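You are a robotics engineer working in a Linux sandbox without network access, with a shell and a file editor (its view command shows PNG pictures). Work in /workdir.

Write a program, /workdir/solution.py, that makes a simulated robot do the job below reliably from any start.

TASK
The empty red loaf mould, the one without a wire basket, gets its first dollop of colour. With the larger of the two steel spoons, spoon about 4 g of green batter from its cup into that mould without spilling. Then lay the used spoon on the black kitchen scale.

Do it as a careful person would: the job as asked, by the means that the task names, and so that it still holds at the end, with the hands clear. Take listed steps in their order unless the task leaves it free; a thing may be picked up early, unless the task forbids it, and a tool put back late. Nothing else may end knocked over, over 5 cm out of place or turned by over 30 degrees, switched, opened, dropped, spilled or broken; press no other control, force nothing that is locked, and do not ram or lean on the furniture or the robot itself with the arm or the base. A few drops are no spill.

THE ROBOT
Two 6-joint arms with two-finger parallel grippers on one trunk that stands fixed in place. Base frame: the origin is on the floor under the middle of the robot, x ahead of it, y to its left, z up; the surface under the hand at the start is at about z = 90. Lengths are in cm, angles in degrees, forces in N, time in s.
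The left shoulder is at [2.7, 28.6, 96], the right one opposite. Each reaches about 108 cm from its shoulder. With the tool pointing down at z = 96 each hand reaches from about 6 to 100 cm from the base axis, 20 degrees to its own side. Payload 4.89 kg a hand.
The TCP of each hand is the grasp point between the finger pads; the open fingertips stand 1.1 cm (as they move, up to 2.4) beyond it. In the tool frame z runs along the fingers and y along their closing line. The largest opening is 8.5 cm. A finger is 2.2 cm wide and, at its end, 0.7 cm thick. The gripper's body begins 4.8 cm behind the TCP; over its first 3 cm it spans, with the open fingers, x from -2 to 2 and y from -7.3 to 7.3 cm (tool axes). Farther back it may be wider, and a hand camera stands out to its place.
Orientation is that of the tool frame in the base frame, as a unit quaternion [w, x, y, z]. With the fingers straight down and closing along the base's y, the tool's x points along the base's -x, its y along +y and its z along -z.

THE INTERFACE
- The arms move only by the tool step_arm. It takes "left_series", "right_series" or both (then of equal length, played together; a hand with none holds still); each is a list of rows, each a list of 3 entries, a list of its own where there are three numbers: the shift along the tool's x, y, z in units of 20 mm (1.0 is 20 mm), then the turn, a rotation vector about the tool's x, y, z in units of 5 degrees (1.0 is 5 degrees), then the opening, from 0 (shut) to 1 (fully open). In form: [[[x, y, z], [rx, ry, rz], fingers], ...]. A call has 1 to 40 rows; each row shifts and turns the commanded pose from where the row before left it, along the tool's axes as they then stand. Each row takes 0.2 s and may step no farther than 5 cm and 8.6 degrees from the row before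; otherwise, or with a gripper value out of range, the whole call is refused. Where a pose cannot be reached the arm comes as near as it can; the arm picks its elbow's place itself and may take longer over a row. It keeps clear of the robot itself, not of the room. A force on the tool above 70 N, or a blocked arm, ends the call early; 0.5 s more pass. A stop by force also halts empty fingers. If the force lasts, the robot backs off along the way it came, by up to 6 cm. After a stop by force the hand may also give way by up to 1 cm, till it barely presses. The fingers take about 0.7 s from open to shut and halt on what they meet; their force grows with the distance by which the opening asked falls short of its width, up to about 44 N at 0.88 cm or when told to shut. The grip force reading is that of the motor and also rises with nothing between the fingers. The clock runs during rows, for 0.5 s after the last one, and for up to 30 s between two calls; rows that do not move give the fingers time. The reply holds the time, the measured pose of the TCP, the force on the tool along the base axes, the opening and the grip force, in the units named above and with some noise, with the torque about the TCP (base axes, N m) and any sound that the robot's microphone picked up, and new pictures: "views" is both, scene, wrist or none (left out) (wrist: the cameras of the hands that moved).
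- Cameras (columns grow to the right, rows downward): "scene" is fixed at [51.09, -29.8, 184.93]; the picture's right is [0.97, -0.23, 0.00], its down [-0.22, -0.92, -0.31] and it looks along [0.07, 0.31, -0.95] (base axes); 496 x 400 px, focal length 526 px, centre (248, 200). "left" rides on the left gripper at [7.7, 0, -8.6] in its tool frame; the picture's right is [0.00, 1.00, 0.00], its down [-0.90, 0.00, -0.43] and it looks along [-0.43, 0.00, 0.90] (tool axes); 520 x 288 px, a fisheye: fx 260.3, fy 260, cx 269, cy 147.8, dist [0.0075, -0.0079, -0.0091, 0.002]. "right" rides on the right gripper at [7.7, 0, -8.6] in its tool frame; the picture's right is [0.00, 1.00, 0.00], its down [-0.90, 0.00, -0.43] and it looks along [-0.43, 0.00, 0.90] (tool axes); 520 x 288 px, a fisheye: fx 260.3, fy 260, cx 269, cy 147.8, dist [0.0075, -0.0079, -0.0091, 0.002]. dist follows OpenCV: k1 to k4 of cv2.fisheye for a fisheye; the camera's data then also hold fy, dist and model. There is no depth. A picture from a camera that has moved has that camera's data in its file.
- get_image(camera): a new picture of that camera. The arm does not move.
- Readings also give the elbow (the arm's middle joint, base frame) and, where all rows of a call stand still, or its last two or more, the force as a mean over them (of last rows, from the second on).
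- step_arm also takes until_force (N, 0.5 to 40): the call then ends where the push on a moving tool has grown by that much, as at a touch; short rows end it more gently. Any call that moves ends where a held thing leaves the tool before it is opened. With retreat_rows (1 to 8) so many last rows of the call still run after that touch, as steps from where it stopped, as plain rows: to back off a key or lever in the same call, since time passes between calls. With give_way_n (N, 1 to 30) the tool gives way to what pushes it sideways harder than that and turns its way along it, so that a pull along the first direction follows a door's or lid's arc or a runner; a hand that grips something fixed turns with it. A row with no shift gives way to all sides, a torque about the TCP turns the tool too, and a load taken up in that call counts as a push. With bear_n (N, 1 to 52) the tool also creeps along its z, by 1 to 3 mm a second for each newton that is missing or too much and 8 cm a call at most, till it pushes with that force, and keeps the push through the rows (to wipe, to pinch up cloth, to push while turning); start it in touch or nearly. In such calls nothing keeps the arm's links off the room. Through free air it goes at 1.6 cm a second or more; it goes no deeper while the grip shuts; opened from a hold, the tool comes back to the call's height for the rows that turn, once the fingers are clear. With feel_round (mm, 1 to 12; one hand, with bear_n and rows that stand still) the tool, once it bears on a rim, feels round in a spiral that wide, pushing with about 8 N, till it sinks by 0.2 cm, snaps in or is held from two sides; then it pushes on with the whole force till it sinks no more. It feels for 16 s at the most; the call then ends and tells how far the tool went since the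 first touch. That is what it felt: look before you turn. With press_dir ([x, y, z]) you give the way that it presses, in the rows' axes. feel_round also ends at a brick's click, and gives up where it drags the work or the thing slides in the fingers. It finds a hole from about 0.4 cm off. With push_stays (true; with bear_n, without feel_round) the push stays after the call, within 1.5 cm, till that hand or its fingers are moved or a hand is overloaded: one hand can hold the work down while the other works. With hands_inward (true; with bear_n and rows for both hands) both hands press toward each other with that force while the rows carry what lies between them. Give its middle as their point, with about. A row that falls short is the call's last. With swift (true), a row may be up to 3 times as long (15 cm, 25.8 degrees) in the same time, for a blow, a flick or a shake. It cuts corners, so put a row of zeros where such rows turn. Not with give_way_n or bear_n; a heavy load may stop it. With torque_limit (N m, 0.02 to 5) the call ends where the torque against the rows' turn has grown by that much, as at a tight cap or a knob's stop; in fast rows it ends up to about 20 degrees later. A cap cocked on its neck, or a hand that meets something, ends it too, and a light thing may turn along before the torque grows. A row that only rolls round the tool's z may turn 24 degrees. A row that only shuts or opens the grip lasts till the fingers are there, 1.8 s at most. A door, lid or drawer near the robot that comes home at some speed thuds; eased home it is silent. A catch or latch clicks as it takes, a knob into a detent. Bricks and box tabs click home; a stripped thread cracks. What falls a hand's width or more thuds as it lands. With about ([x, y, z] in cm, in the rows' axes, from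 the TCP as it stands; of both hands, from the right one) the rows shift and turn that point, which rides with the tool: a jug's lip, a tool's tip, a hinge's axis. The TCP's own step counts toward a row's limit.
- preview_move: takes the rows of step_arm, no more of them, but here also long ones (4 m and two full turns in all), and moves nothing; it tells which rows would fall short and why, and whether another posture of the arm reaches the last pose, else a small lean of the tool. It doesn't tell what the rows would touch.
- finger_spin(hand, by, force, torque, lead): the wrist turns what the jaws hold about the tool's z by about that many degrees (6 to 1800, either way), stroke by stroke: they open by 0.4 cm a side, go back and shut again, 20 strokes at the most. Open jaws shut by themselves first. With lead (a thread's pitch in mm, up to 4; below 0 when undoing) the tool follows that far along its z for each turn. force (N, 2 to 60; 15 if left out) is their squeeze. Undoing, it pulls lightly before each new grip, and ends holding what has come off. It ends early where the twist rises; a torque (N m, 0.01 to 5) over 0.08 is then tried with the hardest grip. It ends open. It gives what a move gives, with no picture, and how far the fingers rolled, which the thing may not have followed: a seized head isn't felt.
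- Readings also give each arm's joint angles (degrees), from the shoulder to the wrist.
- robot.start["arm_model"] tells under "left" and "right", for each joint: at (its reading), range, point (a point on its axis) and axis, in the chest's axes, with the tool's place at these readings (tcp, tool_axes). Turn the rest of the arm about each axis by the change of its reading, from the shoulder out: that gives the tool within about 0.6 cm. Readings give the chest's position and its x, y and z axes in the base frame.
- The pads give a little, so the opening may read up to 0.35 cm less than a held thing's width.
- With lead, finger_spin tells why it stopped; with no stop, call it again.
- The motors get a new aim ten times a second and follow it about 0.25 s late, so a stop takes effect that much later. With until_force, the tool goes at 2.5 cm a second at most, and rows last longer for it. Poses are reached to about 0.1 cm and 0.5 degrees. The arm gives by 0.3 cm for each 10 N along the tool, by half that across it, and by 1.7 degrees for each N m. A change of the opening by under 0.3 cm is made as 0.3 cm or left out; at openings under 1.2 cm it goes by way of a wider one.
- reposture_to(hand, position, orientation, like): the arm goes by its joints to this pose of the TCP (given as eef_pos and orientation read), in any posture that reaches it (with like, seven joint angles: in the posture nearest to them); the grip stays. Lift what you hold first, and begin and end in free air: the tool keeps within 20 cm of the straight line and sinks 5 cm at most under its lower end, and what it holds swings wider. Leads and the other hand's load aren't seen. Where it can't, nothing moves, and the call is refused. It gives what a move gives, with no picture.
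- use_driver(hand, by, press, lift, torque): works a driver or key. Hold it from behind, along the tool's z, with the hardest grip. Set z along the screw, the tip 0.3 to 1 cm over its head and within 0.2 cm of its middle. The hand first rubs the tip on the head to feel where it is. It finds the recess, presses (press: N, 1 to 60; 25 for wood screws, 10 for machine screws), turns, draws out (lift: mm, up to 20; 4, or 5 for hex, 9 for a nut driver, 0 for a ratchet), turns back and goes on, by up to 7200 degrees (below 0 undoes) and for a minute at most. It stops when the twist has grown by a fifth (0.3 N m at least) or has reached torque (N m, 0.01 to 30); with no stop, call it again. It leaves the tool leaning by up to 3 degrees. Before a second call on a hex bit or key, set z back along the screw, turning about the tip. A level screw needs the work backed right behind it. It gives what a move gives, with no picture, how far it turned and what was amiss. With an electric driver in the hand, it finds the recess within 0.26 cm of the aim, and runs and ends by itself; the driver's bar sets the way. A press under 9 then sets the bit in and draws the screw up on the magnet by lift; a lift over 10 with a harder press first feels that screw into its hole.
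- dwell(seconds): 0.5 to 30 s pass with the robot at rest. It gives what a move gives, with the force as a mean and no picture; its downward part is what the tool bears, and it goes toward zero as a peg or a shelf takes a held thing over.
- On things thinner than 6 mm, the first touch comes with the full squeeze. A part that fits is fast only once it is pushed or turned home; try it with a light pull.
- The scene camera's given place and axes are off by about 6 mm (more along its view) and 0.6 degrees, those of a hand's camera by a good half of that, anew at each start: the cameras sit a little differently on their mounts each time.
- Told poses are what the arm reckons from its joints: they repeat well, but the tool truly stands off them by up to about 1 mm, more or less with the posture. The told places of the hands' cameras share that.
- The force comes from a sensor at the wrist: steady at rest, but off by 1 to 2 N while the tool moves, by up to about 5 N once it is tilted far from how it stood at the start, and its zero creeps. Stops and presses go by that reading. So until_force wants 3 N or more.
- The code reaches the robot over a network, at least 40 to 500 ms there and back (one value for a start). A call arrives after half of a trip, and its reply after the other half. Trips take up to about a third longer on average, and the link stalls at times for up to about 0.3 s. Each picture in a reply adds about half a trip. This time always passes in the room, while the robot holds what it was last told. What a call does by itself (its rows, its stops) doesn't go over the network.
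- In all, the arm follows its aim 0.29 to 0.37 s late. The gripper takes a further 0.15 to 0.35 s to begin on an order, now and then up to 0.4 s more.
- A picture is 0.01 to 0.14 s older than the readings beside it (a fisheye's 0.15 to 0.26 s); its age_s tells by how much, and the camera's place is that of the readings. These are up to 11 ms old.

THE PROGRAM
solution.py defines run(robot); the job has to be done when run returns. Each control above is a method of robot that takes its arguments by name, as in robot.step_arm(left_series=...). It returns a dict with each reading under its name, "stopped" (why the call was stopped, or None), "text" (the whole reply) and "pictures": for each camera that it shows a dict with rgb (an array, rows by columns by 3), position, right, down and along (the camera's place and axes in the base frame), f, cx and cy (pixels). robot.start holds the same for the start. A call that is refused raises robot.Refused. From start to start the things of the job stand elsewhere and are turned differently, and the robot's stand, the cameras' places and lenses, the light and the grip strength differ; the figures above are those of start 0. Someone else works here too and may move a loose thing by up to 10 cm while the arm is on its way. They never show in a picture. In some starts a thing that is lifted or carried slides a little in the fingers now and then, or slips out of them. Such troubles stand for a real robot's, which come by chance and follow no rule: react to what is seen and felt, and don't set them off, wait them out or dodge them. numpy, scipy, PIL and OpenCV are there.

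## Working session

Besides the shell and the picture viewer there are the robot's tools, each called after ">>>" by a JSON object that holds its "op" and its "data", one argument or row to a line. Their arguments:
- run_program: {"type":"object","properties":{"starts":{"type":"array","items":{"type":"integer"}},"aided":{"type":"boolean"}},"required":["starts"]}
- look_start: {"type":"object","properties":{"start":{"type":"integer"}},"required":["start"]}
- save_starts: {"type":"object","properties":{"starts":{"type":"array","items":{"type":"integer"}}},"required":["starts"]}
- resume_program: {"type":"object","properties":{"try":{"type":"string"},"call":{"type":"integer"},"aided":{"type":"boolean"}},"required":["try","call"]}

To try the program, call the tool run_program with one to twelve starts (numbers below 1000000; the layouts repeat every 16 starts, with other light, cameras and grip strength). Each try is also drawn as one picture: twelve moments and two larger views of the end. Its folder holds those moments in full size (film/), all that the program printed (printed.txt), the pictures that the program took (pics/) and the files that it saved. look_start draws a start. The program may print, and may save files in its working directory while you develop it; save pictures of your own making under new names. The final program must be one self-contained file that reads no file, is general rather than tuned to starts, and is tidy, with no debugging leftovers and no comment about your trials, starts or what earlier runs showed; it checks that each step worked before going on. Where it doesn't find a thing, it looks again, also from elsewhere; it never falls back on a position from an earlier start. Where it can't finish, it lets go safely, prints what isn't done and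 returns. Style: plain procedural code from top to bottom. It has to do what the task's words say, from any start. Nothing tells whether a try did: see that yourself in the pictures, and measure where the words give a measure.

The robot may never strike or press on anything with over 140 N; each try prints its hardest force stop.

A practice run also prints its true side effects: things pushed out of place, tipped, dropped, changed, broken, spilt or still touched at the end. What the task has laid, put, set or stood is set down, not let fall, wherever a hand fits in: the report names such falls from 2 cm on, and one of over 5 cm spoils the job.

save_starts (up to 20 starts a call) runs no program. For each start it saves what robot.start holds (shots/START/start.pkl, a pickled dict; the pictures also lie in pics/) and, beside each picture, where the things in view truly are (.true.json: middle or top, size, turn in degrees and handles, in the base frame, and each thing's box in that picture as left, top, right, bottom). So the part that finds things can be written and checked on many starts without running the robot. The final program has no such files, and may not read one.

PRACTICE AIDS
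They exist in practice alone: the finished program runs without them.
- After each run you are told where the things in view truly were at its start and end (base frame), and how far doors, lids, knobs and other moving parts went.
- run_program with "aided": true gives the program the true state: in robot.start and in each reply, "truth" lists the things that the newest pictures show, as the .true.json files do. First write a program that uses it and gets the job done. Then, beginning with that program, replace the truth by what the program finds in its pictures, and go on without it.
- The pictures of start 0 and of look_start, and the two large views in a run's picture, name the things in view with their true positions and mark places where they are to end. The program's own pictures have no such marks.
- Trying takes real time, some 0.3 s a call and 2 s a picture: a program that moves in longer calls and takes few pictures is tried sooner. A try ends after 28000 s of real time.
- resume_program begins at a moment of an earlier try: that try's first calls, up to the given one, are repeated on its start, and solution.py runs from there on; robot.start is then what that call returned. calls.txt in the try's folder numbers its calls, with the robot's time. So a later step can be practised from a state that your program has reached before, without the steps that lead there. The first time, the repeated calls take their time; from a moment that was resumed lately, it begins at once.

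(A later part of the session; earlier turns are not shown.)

View /workdir/v/left.png

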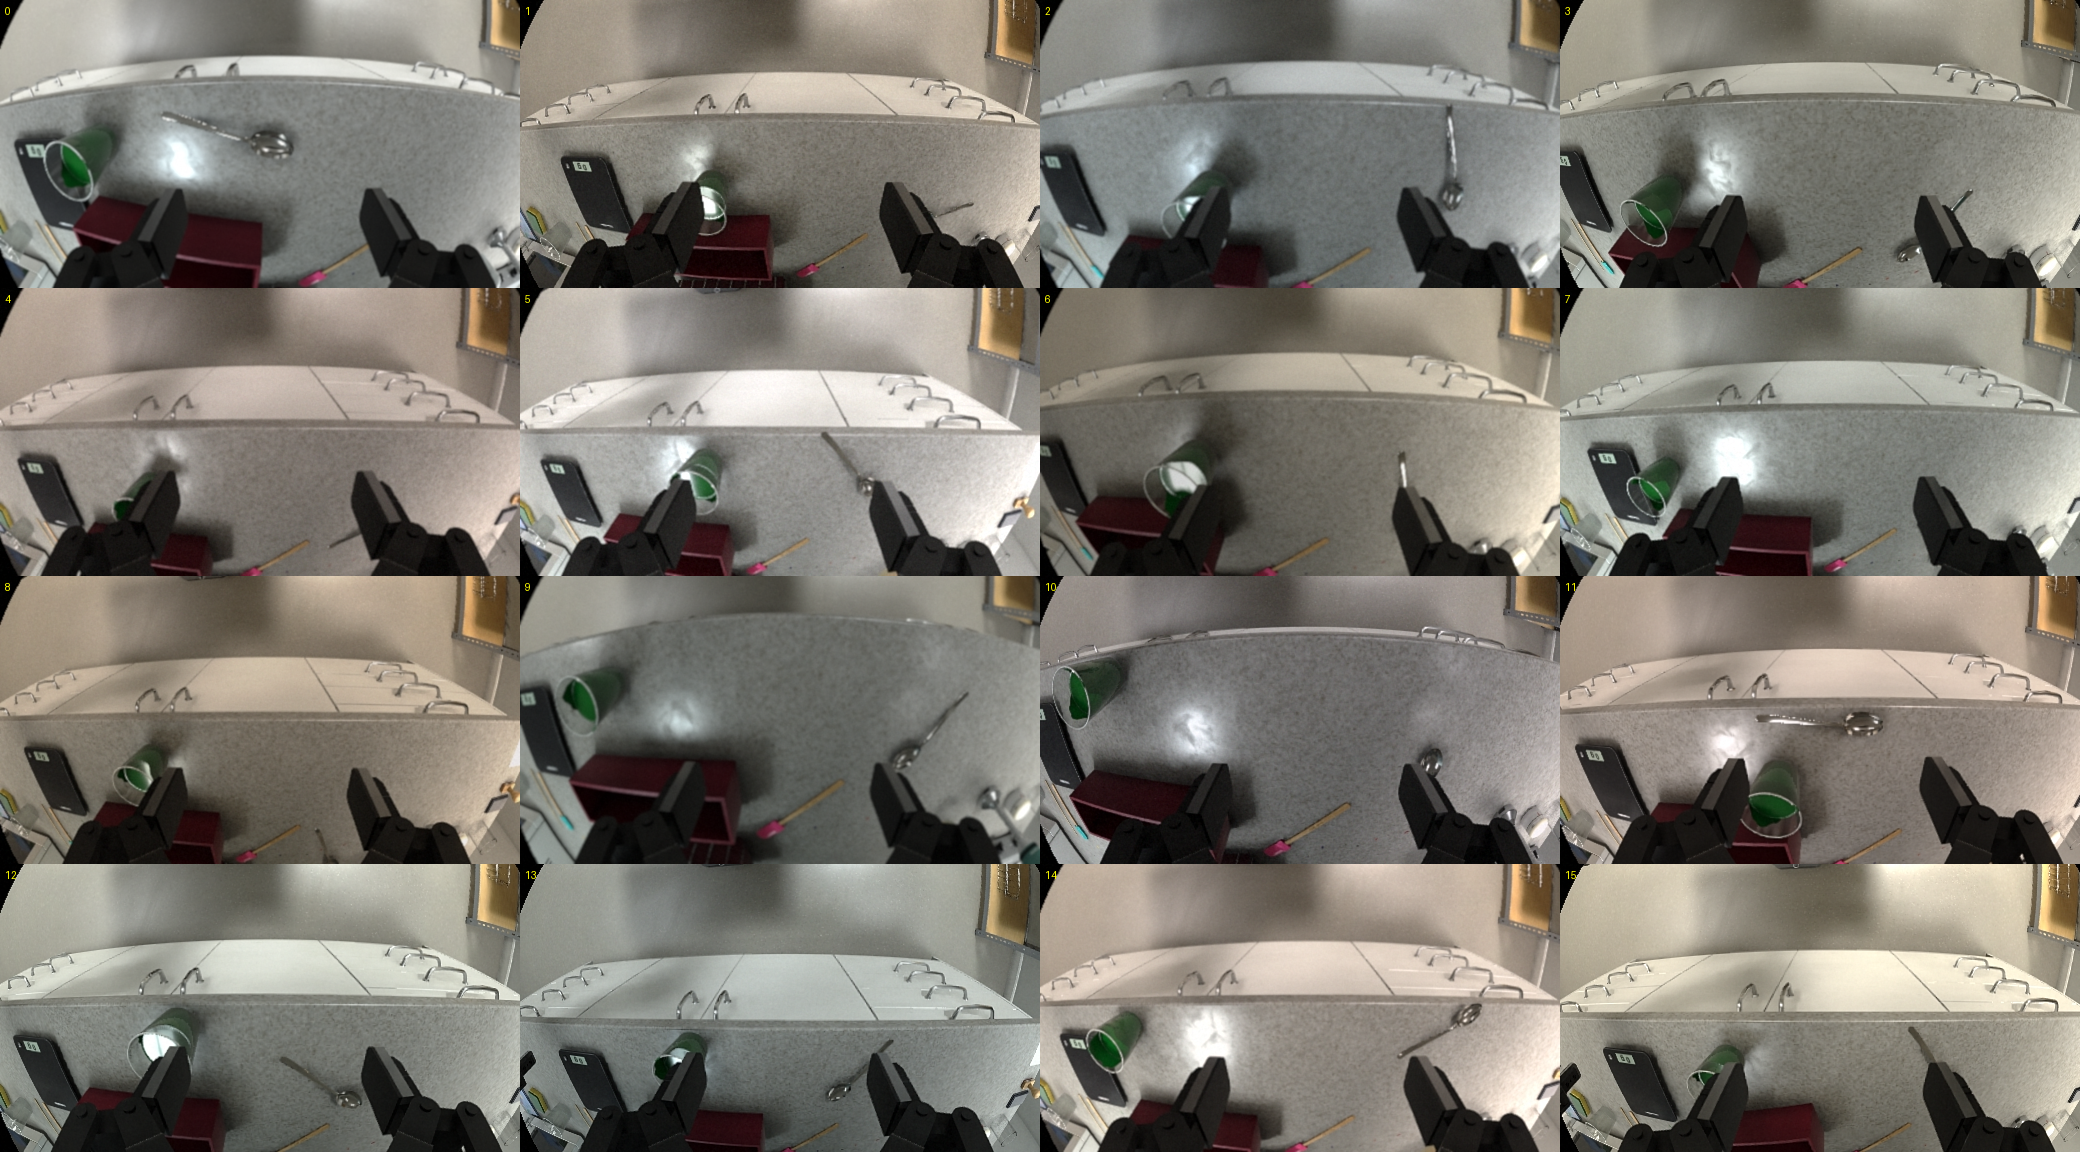

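View /workdir/v/right.png

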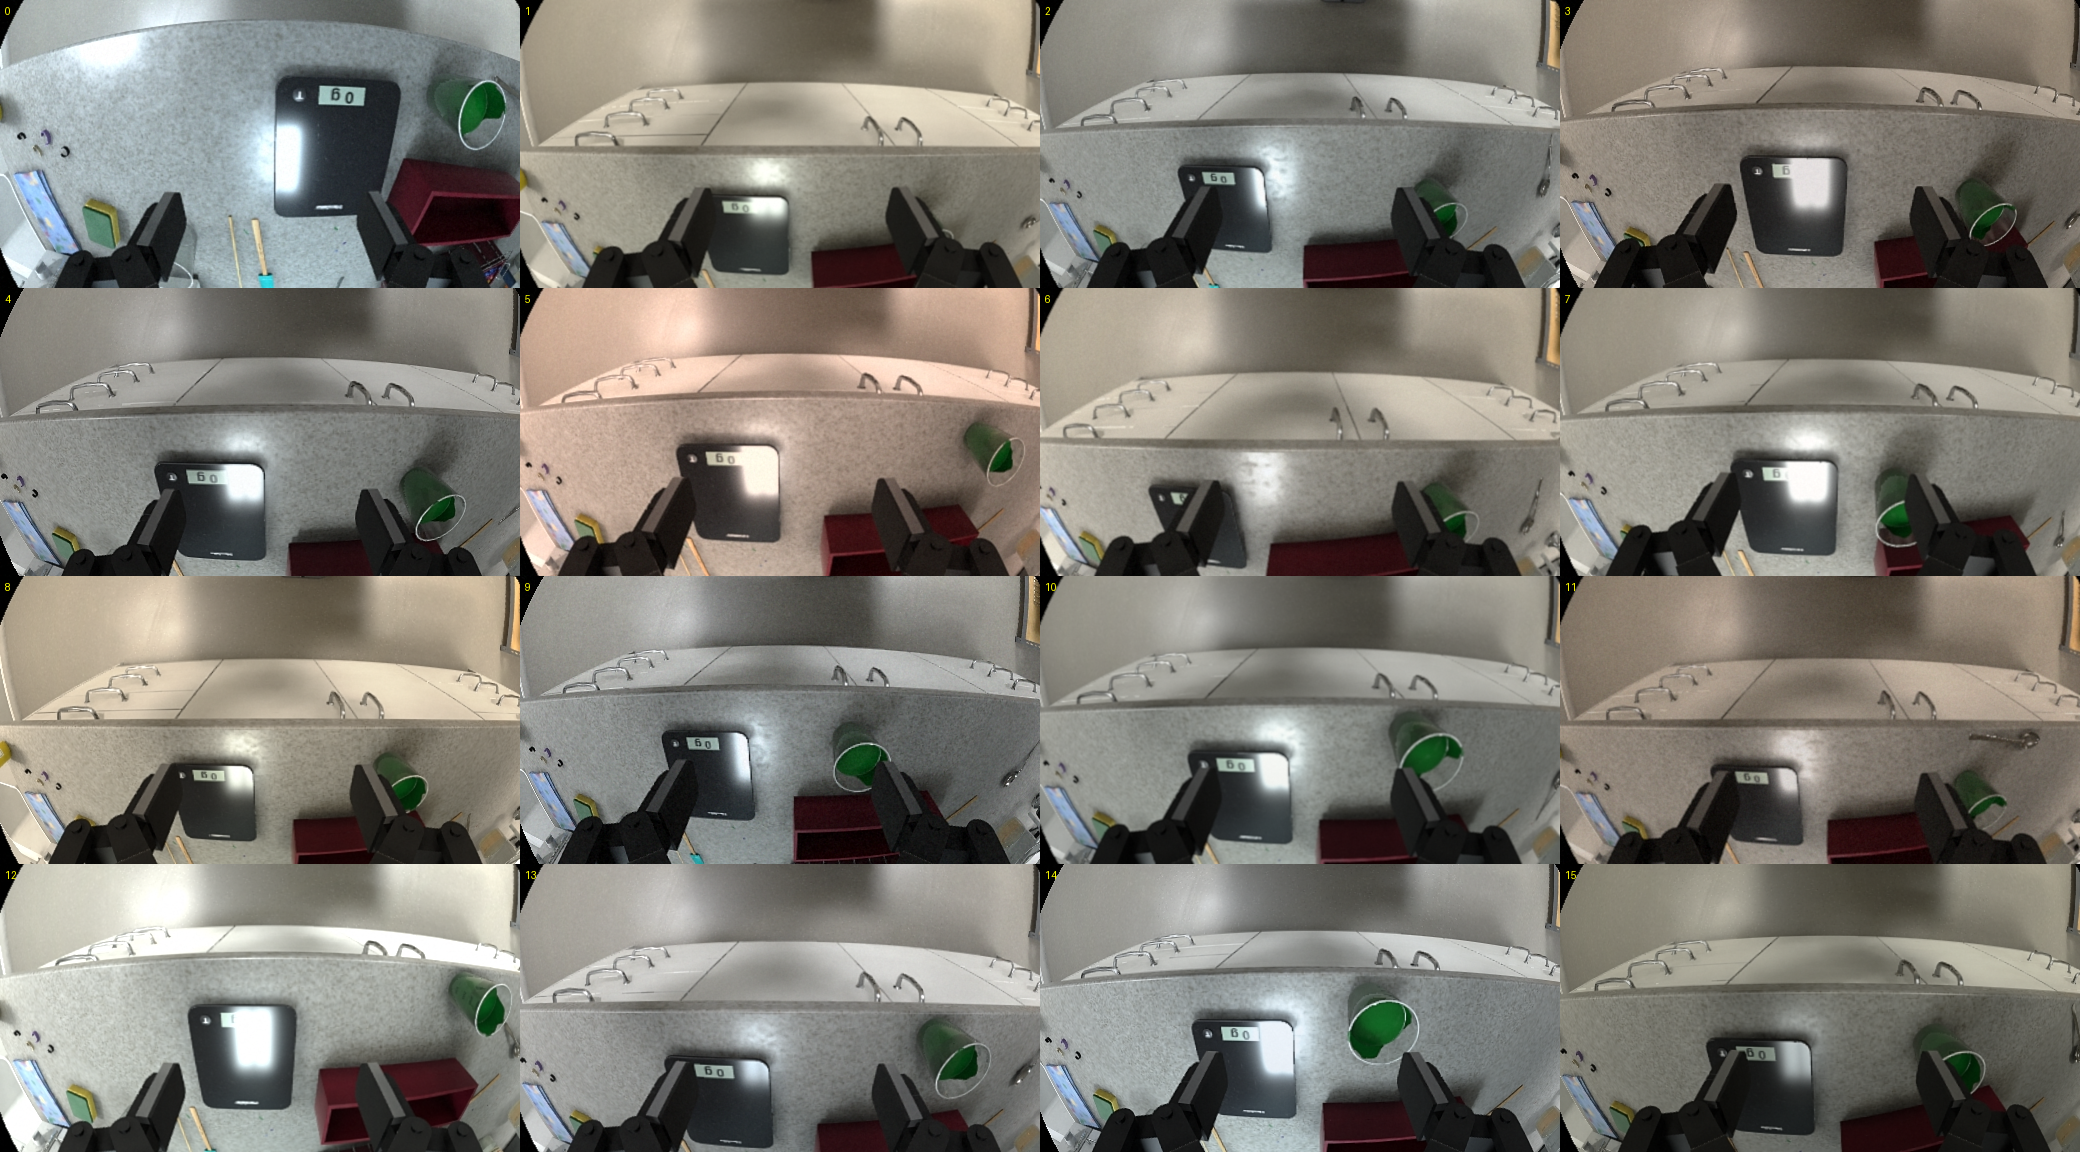

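View /workdir/v/z0.png

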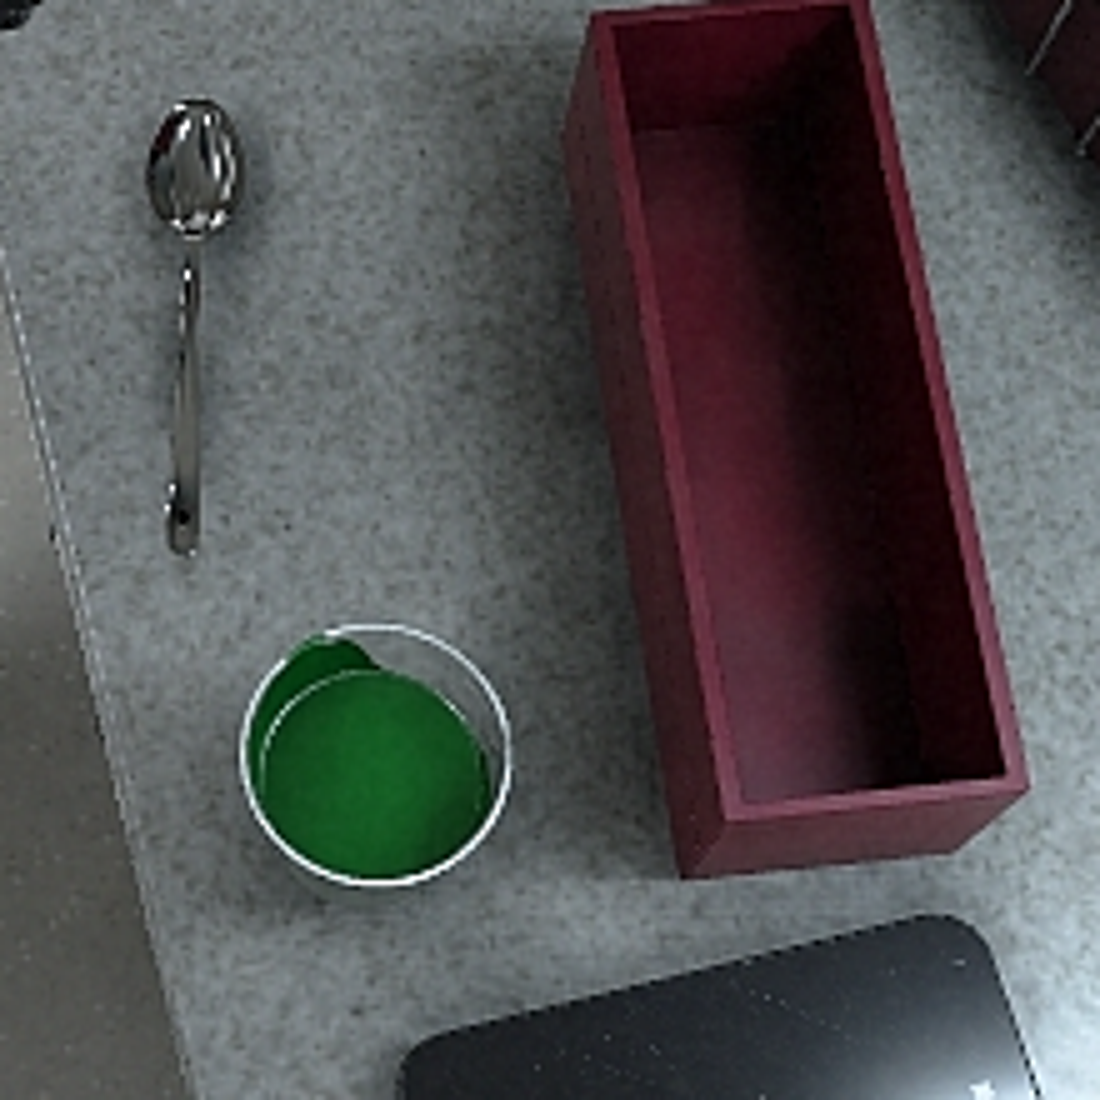

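```bash
mkdir -p /workdir/dev; cd /workdir; cat > dev/lib.py <<'EOF'
import numpy as np, cv2, pickle
from scipy.spatial.transform import Rotation as Rot

CAM_AT = np.array([7.7, 0, -8.6])
UP = np.array([0., 0, 1])

def unit(v):
    v = np.asarray(v, float); return v / np.linalg.norm(v)

def pose_of(r, hand):
    w, x, y, z = r[hand + "_orientation"]
    return np.array(r[hand + "_eef_pos"], float), Rot.from_quat([x, y, z, w]).as_matrix()

def heading(yaw):
    return np.array([np.cos(np.radians(yaw)), np.sin(np.radians(yaw)), 0.])

def tool_axes(yaw, lean):
    """Fingers lean by `lean` from straight down toward heading yaw; tool +x (camera) on that side."""
    d = heading(yaw); a = np.radians(lean)
    z = d * np.sin(a) - UP * np.cos(a)
    x = d * np.cos(a) + UP * np.sin(a)
    return np.column_stack([x, np.cross(z, x), z])

def rows_to(p, R, targets, grip, step=4.0, turn=7.5):
    rows = []
    for q, S in targets:
        q = np.asarray(q, float)
        rv = Rot.from_matrix(R.T @ S).as_rotvec()
        n = max(1, int(np.ceil(max(np.linalg.norm(q - p) / step, np.degrees(np.linalg.norm(rv)) / turn))))
        d = (q - p) / n
        for i in range(n):
            rows.append([list(map(float, R.T @ d / 2)), list(map(float, np.degrees(rv) / n / 5)), float(grip)])
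            R = R @ Rot.from_rotvec(rv / n).as_matrix()
        p = q
    return rows

class S: pass
st = S()

def go(robot, hand, targets, grip, step=4.0, turn=7.5, hold=0, views=None, **kw):
    p, R = pose_of(st.r, hand)
    rows = rows_to(p, R, targets, grip, step, turn) + [[[0, 0, 0], [0, 0, 0], grip]] * hold
    for i in range(0, len(rows), 40):
        a = {hand + "_series": rows[i:i + 40]}
        if views and i + 40 >= len(rows): a["views"] = views
        st.r = robot.step_arm(**a, **kw)
        if st.r["stopped"]:
            print("STOPPED", st.r["stopped"]); break
    p, R = pose_of(st.r, hand)
    q, Sx = targets[-1]
    print(hand, "at", p.round(2), "err", (p - q).round(2), np.degrees(Rot.from_matrix(R.T @ Sx).as_rotvec()).round(1), "F", st.r[hand + "_contact_force"], "open", st.r[hand + "_opening"], "J", st.r[hand + "_joint angles"], "t", st.r["t"])
    return st.r

def thing(r, name):
    for t in r["truth"]:
        if t["name"] == name: return t
EOF
cat > dev/e1.py <<'EOF'
def cam_pose(cam, yaw, pitch_down, flip):
    a = heading(yaw) * np.cos(np.radians(pitch_down)) - UP * np.sin(np.radians(pitch_down))
    up = np.cross(np.cross(a, UP), a); up = unit(up)
    if flip: up = -up
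    z = 0.903 * a + 0.43 * up
    x = -0.43 * a + 0.903 * up
    z = unit(z); x = unit(x - z * (x @ z))
    R = np.column_stack([x, np.cross(z, x), z])
    return np.asarray(cam) - R @ CAM_AT, R

def run(robot):
    st.r = robot.start
    print(robot.start["truth"])
    p, R = pose_of(st.r, "left")
    r = go(robot, "left", [([60, 10, 105], R)], 1, views="wrist")
    print(r["text"])
    print([k for k in r])
    r = go(robot, "left", [([62, 10, 97], R)], 1, views="wrist")
    r = go(robot, "left", [([55, 10, 110], R)], 1)
    q, S_ = cam_pose([40, 10, 93], 0, 5, True)
    print(q, S_)
    r = go(robot, "left", [(q + [0, 0, 10], S_), (q, S_)], 1, views="wrist")
    q, S_ = cam_pose([40, -8, 96], 0, 0, True)
    r = go(robot, "left", [(q, S_)], 1, views="wrist")
    print(r["truth"])
EOF
cat dev/lib.py dev/e1.py > solution.py
```

```text
(no output)
```

>>> {"op": "run_program", "data": {
  "starts": [0],
  "aided": true
}}

```text
start 0: the program ran to its end; ended at 10 s after 5 calls; force stops 0; side effects: none; picture: runs/002_start0/film.png
truly, at the start (base frame, cm): spoon middle [58.9, 10.6, 90.9], turned 74.0 degrees; cup of green batter middle [60.5, -10.1, 95.0], turned 85.0 degrees; empty loaf mould middle [78.4, -0.5, 94.7], turned -98.0 degrees; kitchen scale pan top [71.8, -27.0, 91.8], turned -90.0 degrees; kitchen scale tare button middle [61.4, -32.5, 91.9], slid to -0.0 (shut 0.0, open 0.2); kitchen scale middle [70.0, -27.0, 90.9], turned -90.0 degrees; empty mixing cup middle [87.0, -52.5, 95.0], turned -90.0 degrees; swirl stick middle [93.0, -42.5, 90.3], turned 1.0 degrees; teal spatula spoon middle [93.0, -37.5, 90.4], turned 6.0 degrees; pink spatula spoon middle [86.2, 30.8, 90.4], turned -47.0 degrees; soap trimming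 middle [70.2, -73.2, 90.4], turned -65.0 degrees
truly, at the end (base frame, cm): spoon middle [56.6, 4.0, 90.9], turned 74.0 degrees; cup of green batter middle [60.5, -10.1, 95.0], turned 85.0 degrees; empty loaf mould middle [78.4, -0.5, 94.7], turned -98.0 degrees; kitchen scale pan top [71.8, -27.0, 91.8], turned -90.0 degrees; kitchen scale tare button middle [61.4, -32.5, 91.9], slid to -0.0 (shut 0.0, open 0.2); kitchen scale middle [70.0, -27.0, 90.9], turned -90.0 degrees; empty mixing cup middle [87.0, -52.5, 95.0], turned -90.0 degrees; swirl stick middle [93.0, -42.5, 90.3], turned 1.0 degrees; teal spatula spoon middle [93.0, -37.5, 90.4], turned 6.0 degrees; soap trimming middle [70.2, -73.2, 90.4], turned -65.0 degrees
truly, parts that move: kitchen scale tare button slides from 0 (shut) to 2 (open) mm: -0 at the start, -0 to -0 on the way, -0 at the end
_joint angles', 'left_elbow', 'right_eef_pos', 'right_orientation', 'right_contact_force', 'right_ft_torque', 'right_opening', 'right_gripper_force', 'right_joint angles', 'right_elbow', "left joints allow a turn about the tool's z of", 'chest position', 'chest axes', 'truth', 'pictures']
left at [61.99 10.08 97.02] err [-0.01  0.08  0.02] [ 0.  -0.1 -0.1] F [-0.6, -0.5, -0.7] open 8.53 J [17.7, 22.8, 0.0, 88.1, 110.8, 90.0, 17.6] t 3.2
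left at [ 54.94  10.07 110.  ] err [-0.06  0.07  0.  ] [-0.1  0.2  0. ] F [-0.4, -0.4, 0.0] open 8.53 J [19.9, 10.5, 0.0, 84.8, 95.6, 90.0, 19.8] t 5.0
[51.31660181 10.         95.27695487] [[-0.50698703 -0.          0.86195368]
 [-0.          1.          0.        ]
 [-0.86195368  0.         -0.50698703]]
left at [51.27  9.95 95.31] err [-0.05 -0.05  0.03] [ 0.2 -0.1  0.1] F [-0.3, 1.1, -0.1] open 8.53 J [33.4, 22.5, 0.0, 133.3, 210.5, 118.4, 18.7] t 8.1
left at [51.08 -8.06 99.19] err [ 0.   -0.06 -0.06] [-0.1  0.  -0.2] F [-0.2, 2.1, -0.1] open 8.53 J [51.1, 32.3, 0.0, 108.5, 193.7, 134.6, 27.8] t 10.0
[{'name': 'spoon', 'centre': [56.6, 4.0, 90.9], 'size': [18.9, 3.9, 1.8], 'yaw': 74.0, 'tilt': 0, 'foot_top_z': [90.0, 91.8], 'handles': [[55.9, 1.5, 90.8]]}, {'name': 'cup of green batter', 'centre': [60.5, -10.1, 95.0], 'size': [8.8, 8.6, 10.0], 'yaw': 85.0, 'tilt': 0, 'foot_top_z': [90.0, 100.0]}, {'name': 'empty loaf mould', 'centre': [78.4, -0.5, 94.7], 'size': [30.8, 10.4, 9.5], 'yaw': -98.0, 'tilt': 0, 'foot_top_z': [90.0, 99.5]}, {'name': 'kitchen scale pan', 'top': [71.8, -27.0, 91.8], 'size': [14.6, 14.0], 'yaw': -90.0}, {'name': 'kitchen scale tare button', 'centre': [61.4, -32.5, 91.9], 'handles': [[61.4, -32.5, 92.1]], 'moves': 'slides', 'axis': [0.0, 0.0, -1.0], 'now': -0.0, 'shut_open': [0.0, 0.2]}, {'name': 'kitchen scale', 'centre': [70.0, -27.0, 90.9], 'size': [17.0, 22.0, 1.8], 'yaw': -90.0, 'tilt': 0, 'foot_top_z': [90.0, 91.8]}, {'name': 'empty mixing cup', 'centre': [87.0, -52.5, 95.0], 'size': [8.8, 8.6, 10.0], 'yaw': -90.0, 'tilt': 0, 'foot_top_z': [90.0, 100.0]}, {'name': 'swirl stick', 'centre': [93.0, -42.5, 90.3], 'size': [22.0, 0.6, 0.6], 'yaw': 1.0, 'tilt': 0, 'foot_top_z': [90.0, 90.6]}, {'name': 'teal spatula spoon', 'centre': [93.0, -37.5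, 90.4], 'size': [21.0, 2.8, 0.9], 'yaw': 6.0, 'tilt': 1, 'foot_top_z': [89.8, 91.0], 'handles': [[89.0, -37.9, 90.3]]}, {'name': 'soap trimming', 'centre': [70.2, -73.2, 90.4], 'size': [2.7, 1.9, 0.8], 'yaw': -65.0, 'tilt': 0, 'foot_top_z': [90.0, 90.8]}]
```

```bash
cd /workdir; ls -R runs/002_start0 | head -50; cat runs/002_start0/calls.txt; cut -c1-600 runs/002_start0/printed.txt
```

```text
runs/002_start0:
calls.txt
film
film.png
pics
printed.txt
solution.py

runs/002_start0/film:
00_0s.png
01_0s.png
02_0s.png
03_8s.png
04_8s.png
05_8s.png
06_8s.png
07_8s.png
08_8s.png
09_10s.png
10_10s.png
11_10s.png

runs/002_start0/pics:
000_left.json
000_left.png
000_right.json
000_right.png
000_scene.json
000_scene.png
001_left.json
001_left.png
002_left.json
002_left.png
004_left.json
004_left.png
006_left.json
006_left.png
1 1.6 s step_arm
2 3.2 s step_arm
3 5.0 s step_arm
4 8.1 s step_arm
5 10.0 s step_arm
[{'name': 'spoon', 'centre': [58.9, 10.6, 90.9], 'size': [18.9, 3.9, 1.8], 'yaw': 74.0, 'tilt': 0, 'foot_top_z': [90.0, 91.8], 'handles': [[58.2, 8.0, 90.8]]}, {'name': 'cup of green batter', 'centre': [60.5, -10.1, 95.0], 'size': [8.8, 8.6, 10.0], 'yaw': 85.0, 'tilt': 0, 'foot_top_z': [90.0, 100.0]}, {'name': 'empty loaf mould', 'centre': [78.4, -0.5, 94.7], 'size': [30.8, 10.4, 9.5], 'yaw': -98.0, 'tilt': 0, 'foot_top_z': [90.0, 99.5]}, {'name': 'kitchen scale pan', 'top': [71.8, -27.0, 91.8], 'size': [14.6, 14.0], 'yaw': -90.0}, {'name': 'kitchen scale tare button', 'centre': [61.4, -32.5, 
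left at [ 60.     9.9  104.96] err [ 0.   -0.1  -0.04] [ 0.1 -0.1  0. ] F [-0.7, -0.1, 0.3] open 8.53 J [18.4, 17.7, 0.0, 83.0, 100.6, 90.0, 18.4] t 1.6
t: 1.6
left_eef_pos: [60.0, 9.9, 104.96]
left_orientation: [-0.001, 0.0, 1.0, 0.001]
left_contact_force: [-0.7, -0.1, 0.3]
left_ft_torque: [0.0, -0.08, 0.0]
left_opening: 8.53
left_gripper_force: 0.1
left_joint angles: [18.4, 17.7, 0.0, 83.0, 100.6, 90.0, 18.4]
left_elbow: [18.1, 37.19, 136.52]
right_eef_pos: [61.43, -36.05, 114.7]
right_orientation: [0.002, 0.001, 1.0, -0.001]
right_contact_force: [0.4, -0.1, -0.2]
right_ft_torque: [0.01, 0.08, 0.01]
right_opening: 8.53
right_gripper_force: 0.1
right_joint angles: [-7.7, 6.6, 0.0, 82.5, 89.3, 90.1, -7.7]
right_elbow: [10.91, -42.0, 138.19]
left joints allow a turn about the tool's z of: [190.0, -150.0]
chest position: [-0.02, 0.01, 96.0]
chest axes: [[1.0, 0.0, 0.0001], [0.0, 1.0, -0.0001], [-0.0001, 0.0001, 1.0]]
['stopped', 'text', 't', 'left_eef_pos', 'left_orientation', 'left_contact_force', 'left_ft_torque', 'left_opening', 'left_gripper_force', 'left_joint angles', 'left_elbow', 'right_eef_pos', 'right_orientation', 'right_contact_force', 'right_ft_torque', 'right_opening', 'right_gripper_force', 'right_joint angles', 'right_elbow', "left joints allow a turn about the tool's z of", 'chest position', 'chest axes', 'truth', 'pictures']
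left at [61.99 10.08 97.02] err [-0.01  0.08  0.02] [ 0.  -0.1 -0.1] F [-0.6, -0.5, -0.7] open 8.53 J [17.7, 22.8, 0.0, 88.1, 110.8, 90.0, 17.6] t 3.2
left at [ 54.94  10.07 110.  ] err [-0.06  0.07  0.  ] [-0.1  0.2  0. ] F [-0.4, -0.4, 0.0] open 8.53 J [19.9, 10.5, 0.0, 84.8, 95.6, 90.0, 19.8] t 5.0
[51.31660181 10.         95.27695487] [[-0.50698703 -0.          0.86195368]
 [-0.          1.          0.        ]
 [-0.86195368  0.         -0.50698703]]
left at [51.27  9.95 95.31] err [-0.05 -0.05  0.03] [ 0.2 -0.1  0.1] F [-0.3, 1.1, -0.1] open 8.53 J [33.4, 22.5, 0.0, 133.3, 210.5, 118.4, 18.7] t 8.1
left at [51.08 -8.06 99.19] err [ 0.   -0.06 -0.06] [-0.1  0.  -0.2] F [-0.2, 2.1, -0.1] open 8.53 J [51.1, 32.3, 0.0, 108.5, 193.7, 134.6, 27.8] t 10.0
[{'name': 'spoon', 'centre': [56.6, 4.0, 90.9], 'size': [18.9, 3.9, 1.8], 'yaw': 74.0, 'tilt': 0, 'foot_top_z': [90.0, 91.8], 'handles': [[55.9, 1.5, 90.8]]}, {'name': 'cup of green batter', 'centre': [60.5, -10.1, 95.0], 'size': [8.8, 8.6, 10.0], 'yaw': 85.0, 'tilt': 0, 'foot_top_z': [90.0, 100.0]}, {'name': 'empty loaf mould', 'centre': [78.4, -0.5, 94.7], 'size': [30.8, 10.4, 9.5], 'yaw': -98.0, 'tilt': 0, 'foot_top_z': [90.0, 99.5]}, {'name': 'kitchen scale pan', 'top': [71.8, -27.0, 91.8], 'size': [14.6, 14.0], 'yaw': -90.0}, {'name': 'kitchen scale tare button', 'centre': [61.4, -32.5, 9
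```

View /workdir/runs/002_start0/film.png

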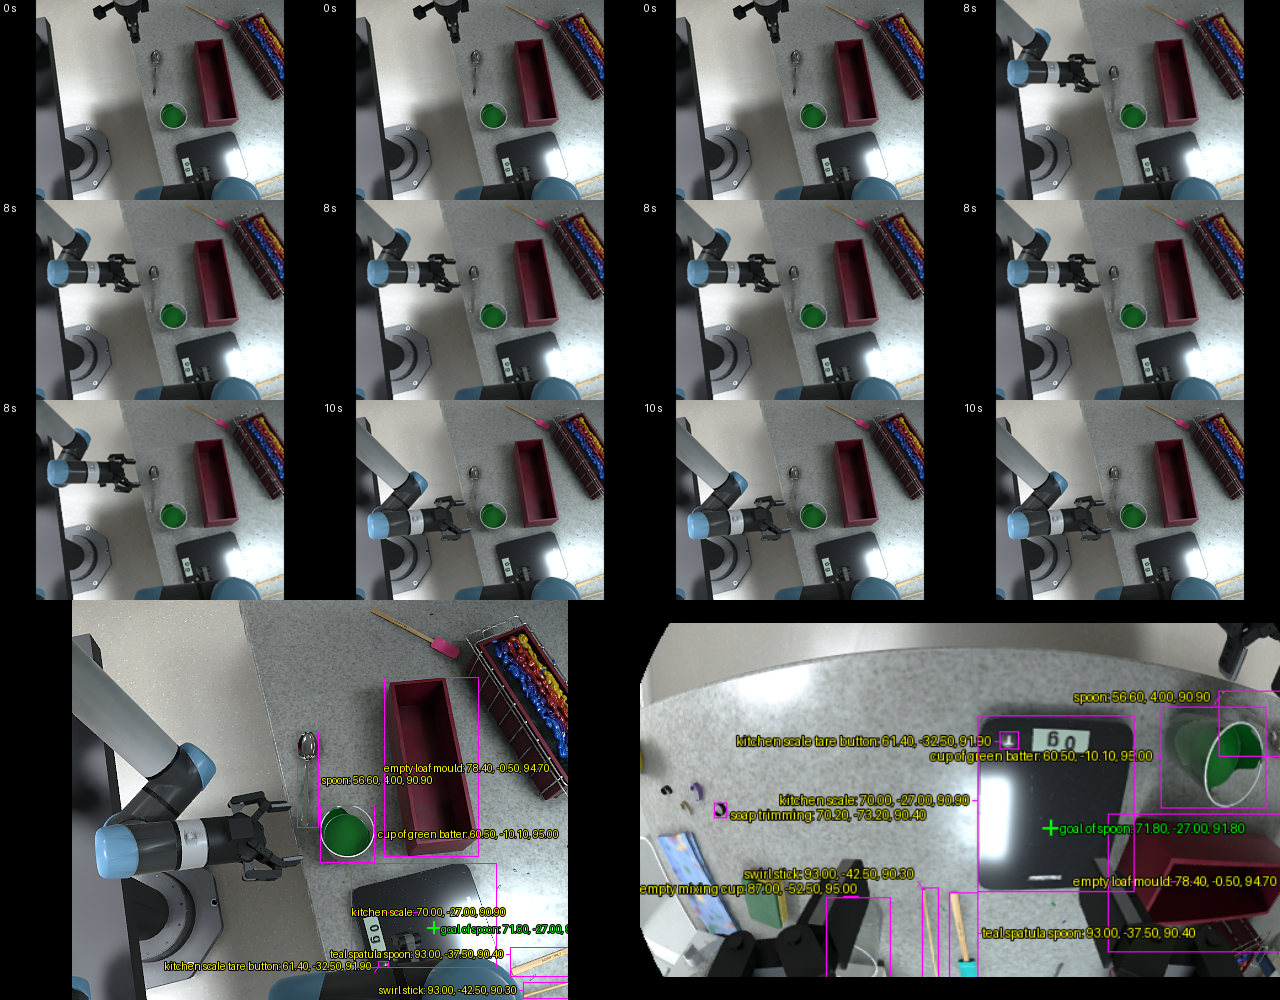

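```bash
cd /workdir; cat > dev/mont.py <<'EOF'
import sys
from PIL import Image, ImageDraw
# usage: mont.py out cols scale files...
out, cols, sc = sys.argv[1], int(sys.argv[2]), float(sys.argv[3])
ims = [Image.open(f).convert('RGB') for f in sys.argv[4:]]
w = int(max(i.width for i in ims) * sc); h = int(max(i.height for i in ims) * sc)
W = Image.new('RGB', (w * cols, h * ((len(ims) + cols - 1) // cols)))
for k, (i, f) in enumerate(zip(ims, sys.argv[4:])):
    i = i.resize((int(i.width * sc), int(i.height * sc)), Image.BICUBIC)
    ImageDraw.Draw(i).text((5, 5), '/'.join(f.split('/')[-3::2]), fill=(255, 255, 0))
    W.paste(i, ((k % cols) * w, (k // cols) * h))
W.save(out)
EOF
python3 dev/mont.py v/a.png 2 2 runs/002_start0/pics/00[1246]_left.png
```

```text
(no output)
```

View /workdir/v/a.png

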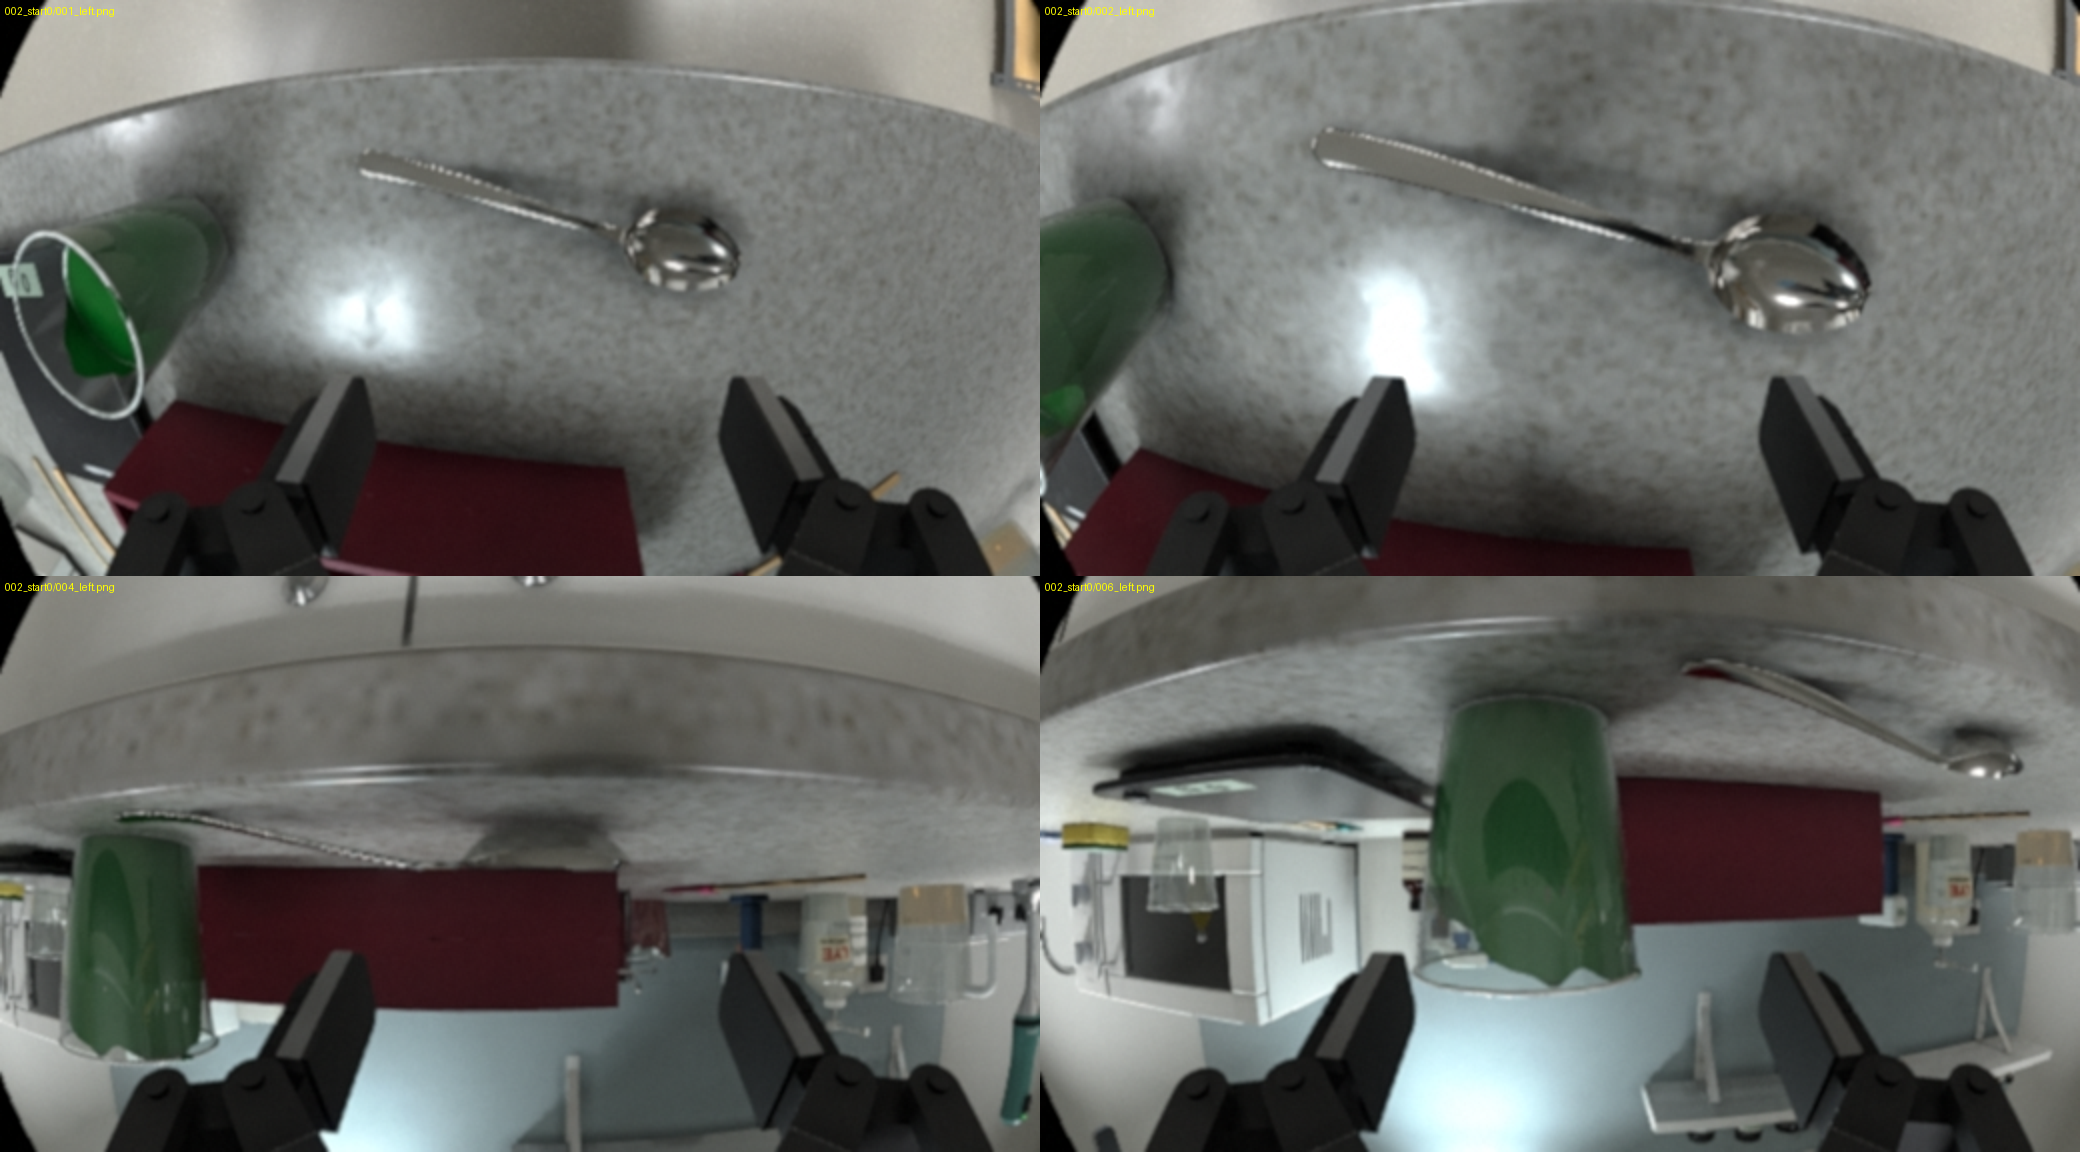

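```bash
cd /workdir; cat > dev/geo.py <<'EOF'
import numpy as np, cv2, json
def load(path):
    c = json.load(open(path[:-4] + '.json'))
    c = {k: (np.array(v) if isinstance(v, list) else v) for k, v in c.items()}
    c['rgb'] = cv2.imread(path)[:, :, ::-1].copy()
    return c
def project(c, P):
    d = np.asarray(P, float) - c['position']
    x, y, z = d @ c['right'], d @ c['down'], d @ c['along']
    if c.get('model') == 'fisheye':
        r = np.hypot(x, y) + 1e-9; th = np.arctan2(r, z); k = c['dist']; t2 = th * th
        s = th * (1 + t2 * (k[0] + t2 * (k[1] + t2 * (k[2] + t2 * k[3])))) / r
        return np.stack([c['cx'] + c['f'] * s * x, c['cy'] + c['fy'] * s * y], -1)
    return np.stack([c['cx'] + c['f'] * x / z, c['cy'] + c['f'] * y / z], -1)
def rect(c, o, a, b, ra, rb, res, grid=True):
    A = np.arange(ra[0], ra[1], res); B = np.arange(rb[1], rb[0], -res)
    P = np.asarray(o, float) + A[None, :, None] * np.asarray(a, float) + B[:, None, None] * np.asarray(b, float)
    uv = project(c, P).astype(np.float32)
    im = cv2.remap(c['rgb'], uv[..., 0], uv[..., 1], cv2.INTER_CUBIC)
    if grid:
        for x in range(int(np.ceil(ra[0])), int(ra[1]) + 1):
            for y in range(int(np.ceil(rb[0])), int(rb[1]) + 1):
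                cv2.circle(im, (int((x - ra[0]) / res), int((rb[1] - y) / res)), 2 if (x % 5 or y % 5) else 4, (255, 255, 0) if x and y else (255, 0, 0), -1)
    return im
def save(path, im): cv2.imwrite(path, im[:, :, ::-1])
EOF
python3 -c "
import sys; sys.path.insert(0,'dev')
from geo import *
d=np.array([np.cos(np.radians(74)),np.sin(np.radians(74)),0]); n=np.array([-d[1],d[0],0])
c=load('runs/002_start0/pics/004_left.png')
a=rect(c,[56.6,4,90],d,[0,0,1],(-11,11),(-1.5,3.5),0.0125)
c=load('runs/002_start0/pics/002_left.png')
b=rect(c,[56.6,4,91.6],d,n,(-11,11),(-3,3),0.0125)
b2=rect(c,[56.6,4,90.4],d,n,(-11,11),(-2,2),0.0125)
save('v/a.png',np.vstack([a,b,b2]))
c=load('runs/002_start0/pics/006_left.png')
a=rect(c,[60.5,-10.1,90],[0.1,1,0],[0,0,1],(-6,6),(-1,12),0.02)
c=load('runs/002_start0/pics/000_scene.png')
b=[rect(c,[60.5,-10.1,z],[1,0,0],[0,1,0],(-6,6),(-6.5,6.5),0.02) for z in (100,97)]
save('v/b.png',np.hstack([a]+b))
"
```

```text
(no output)
```

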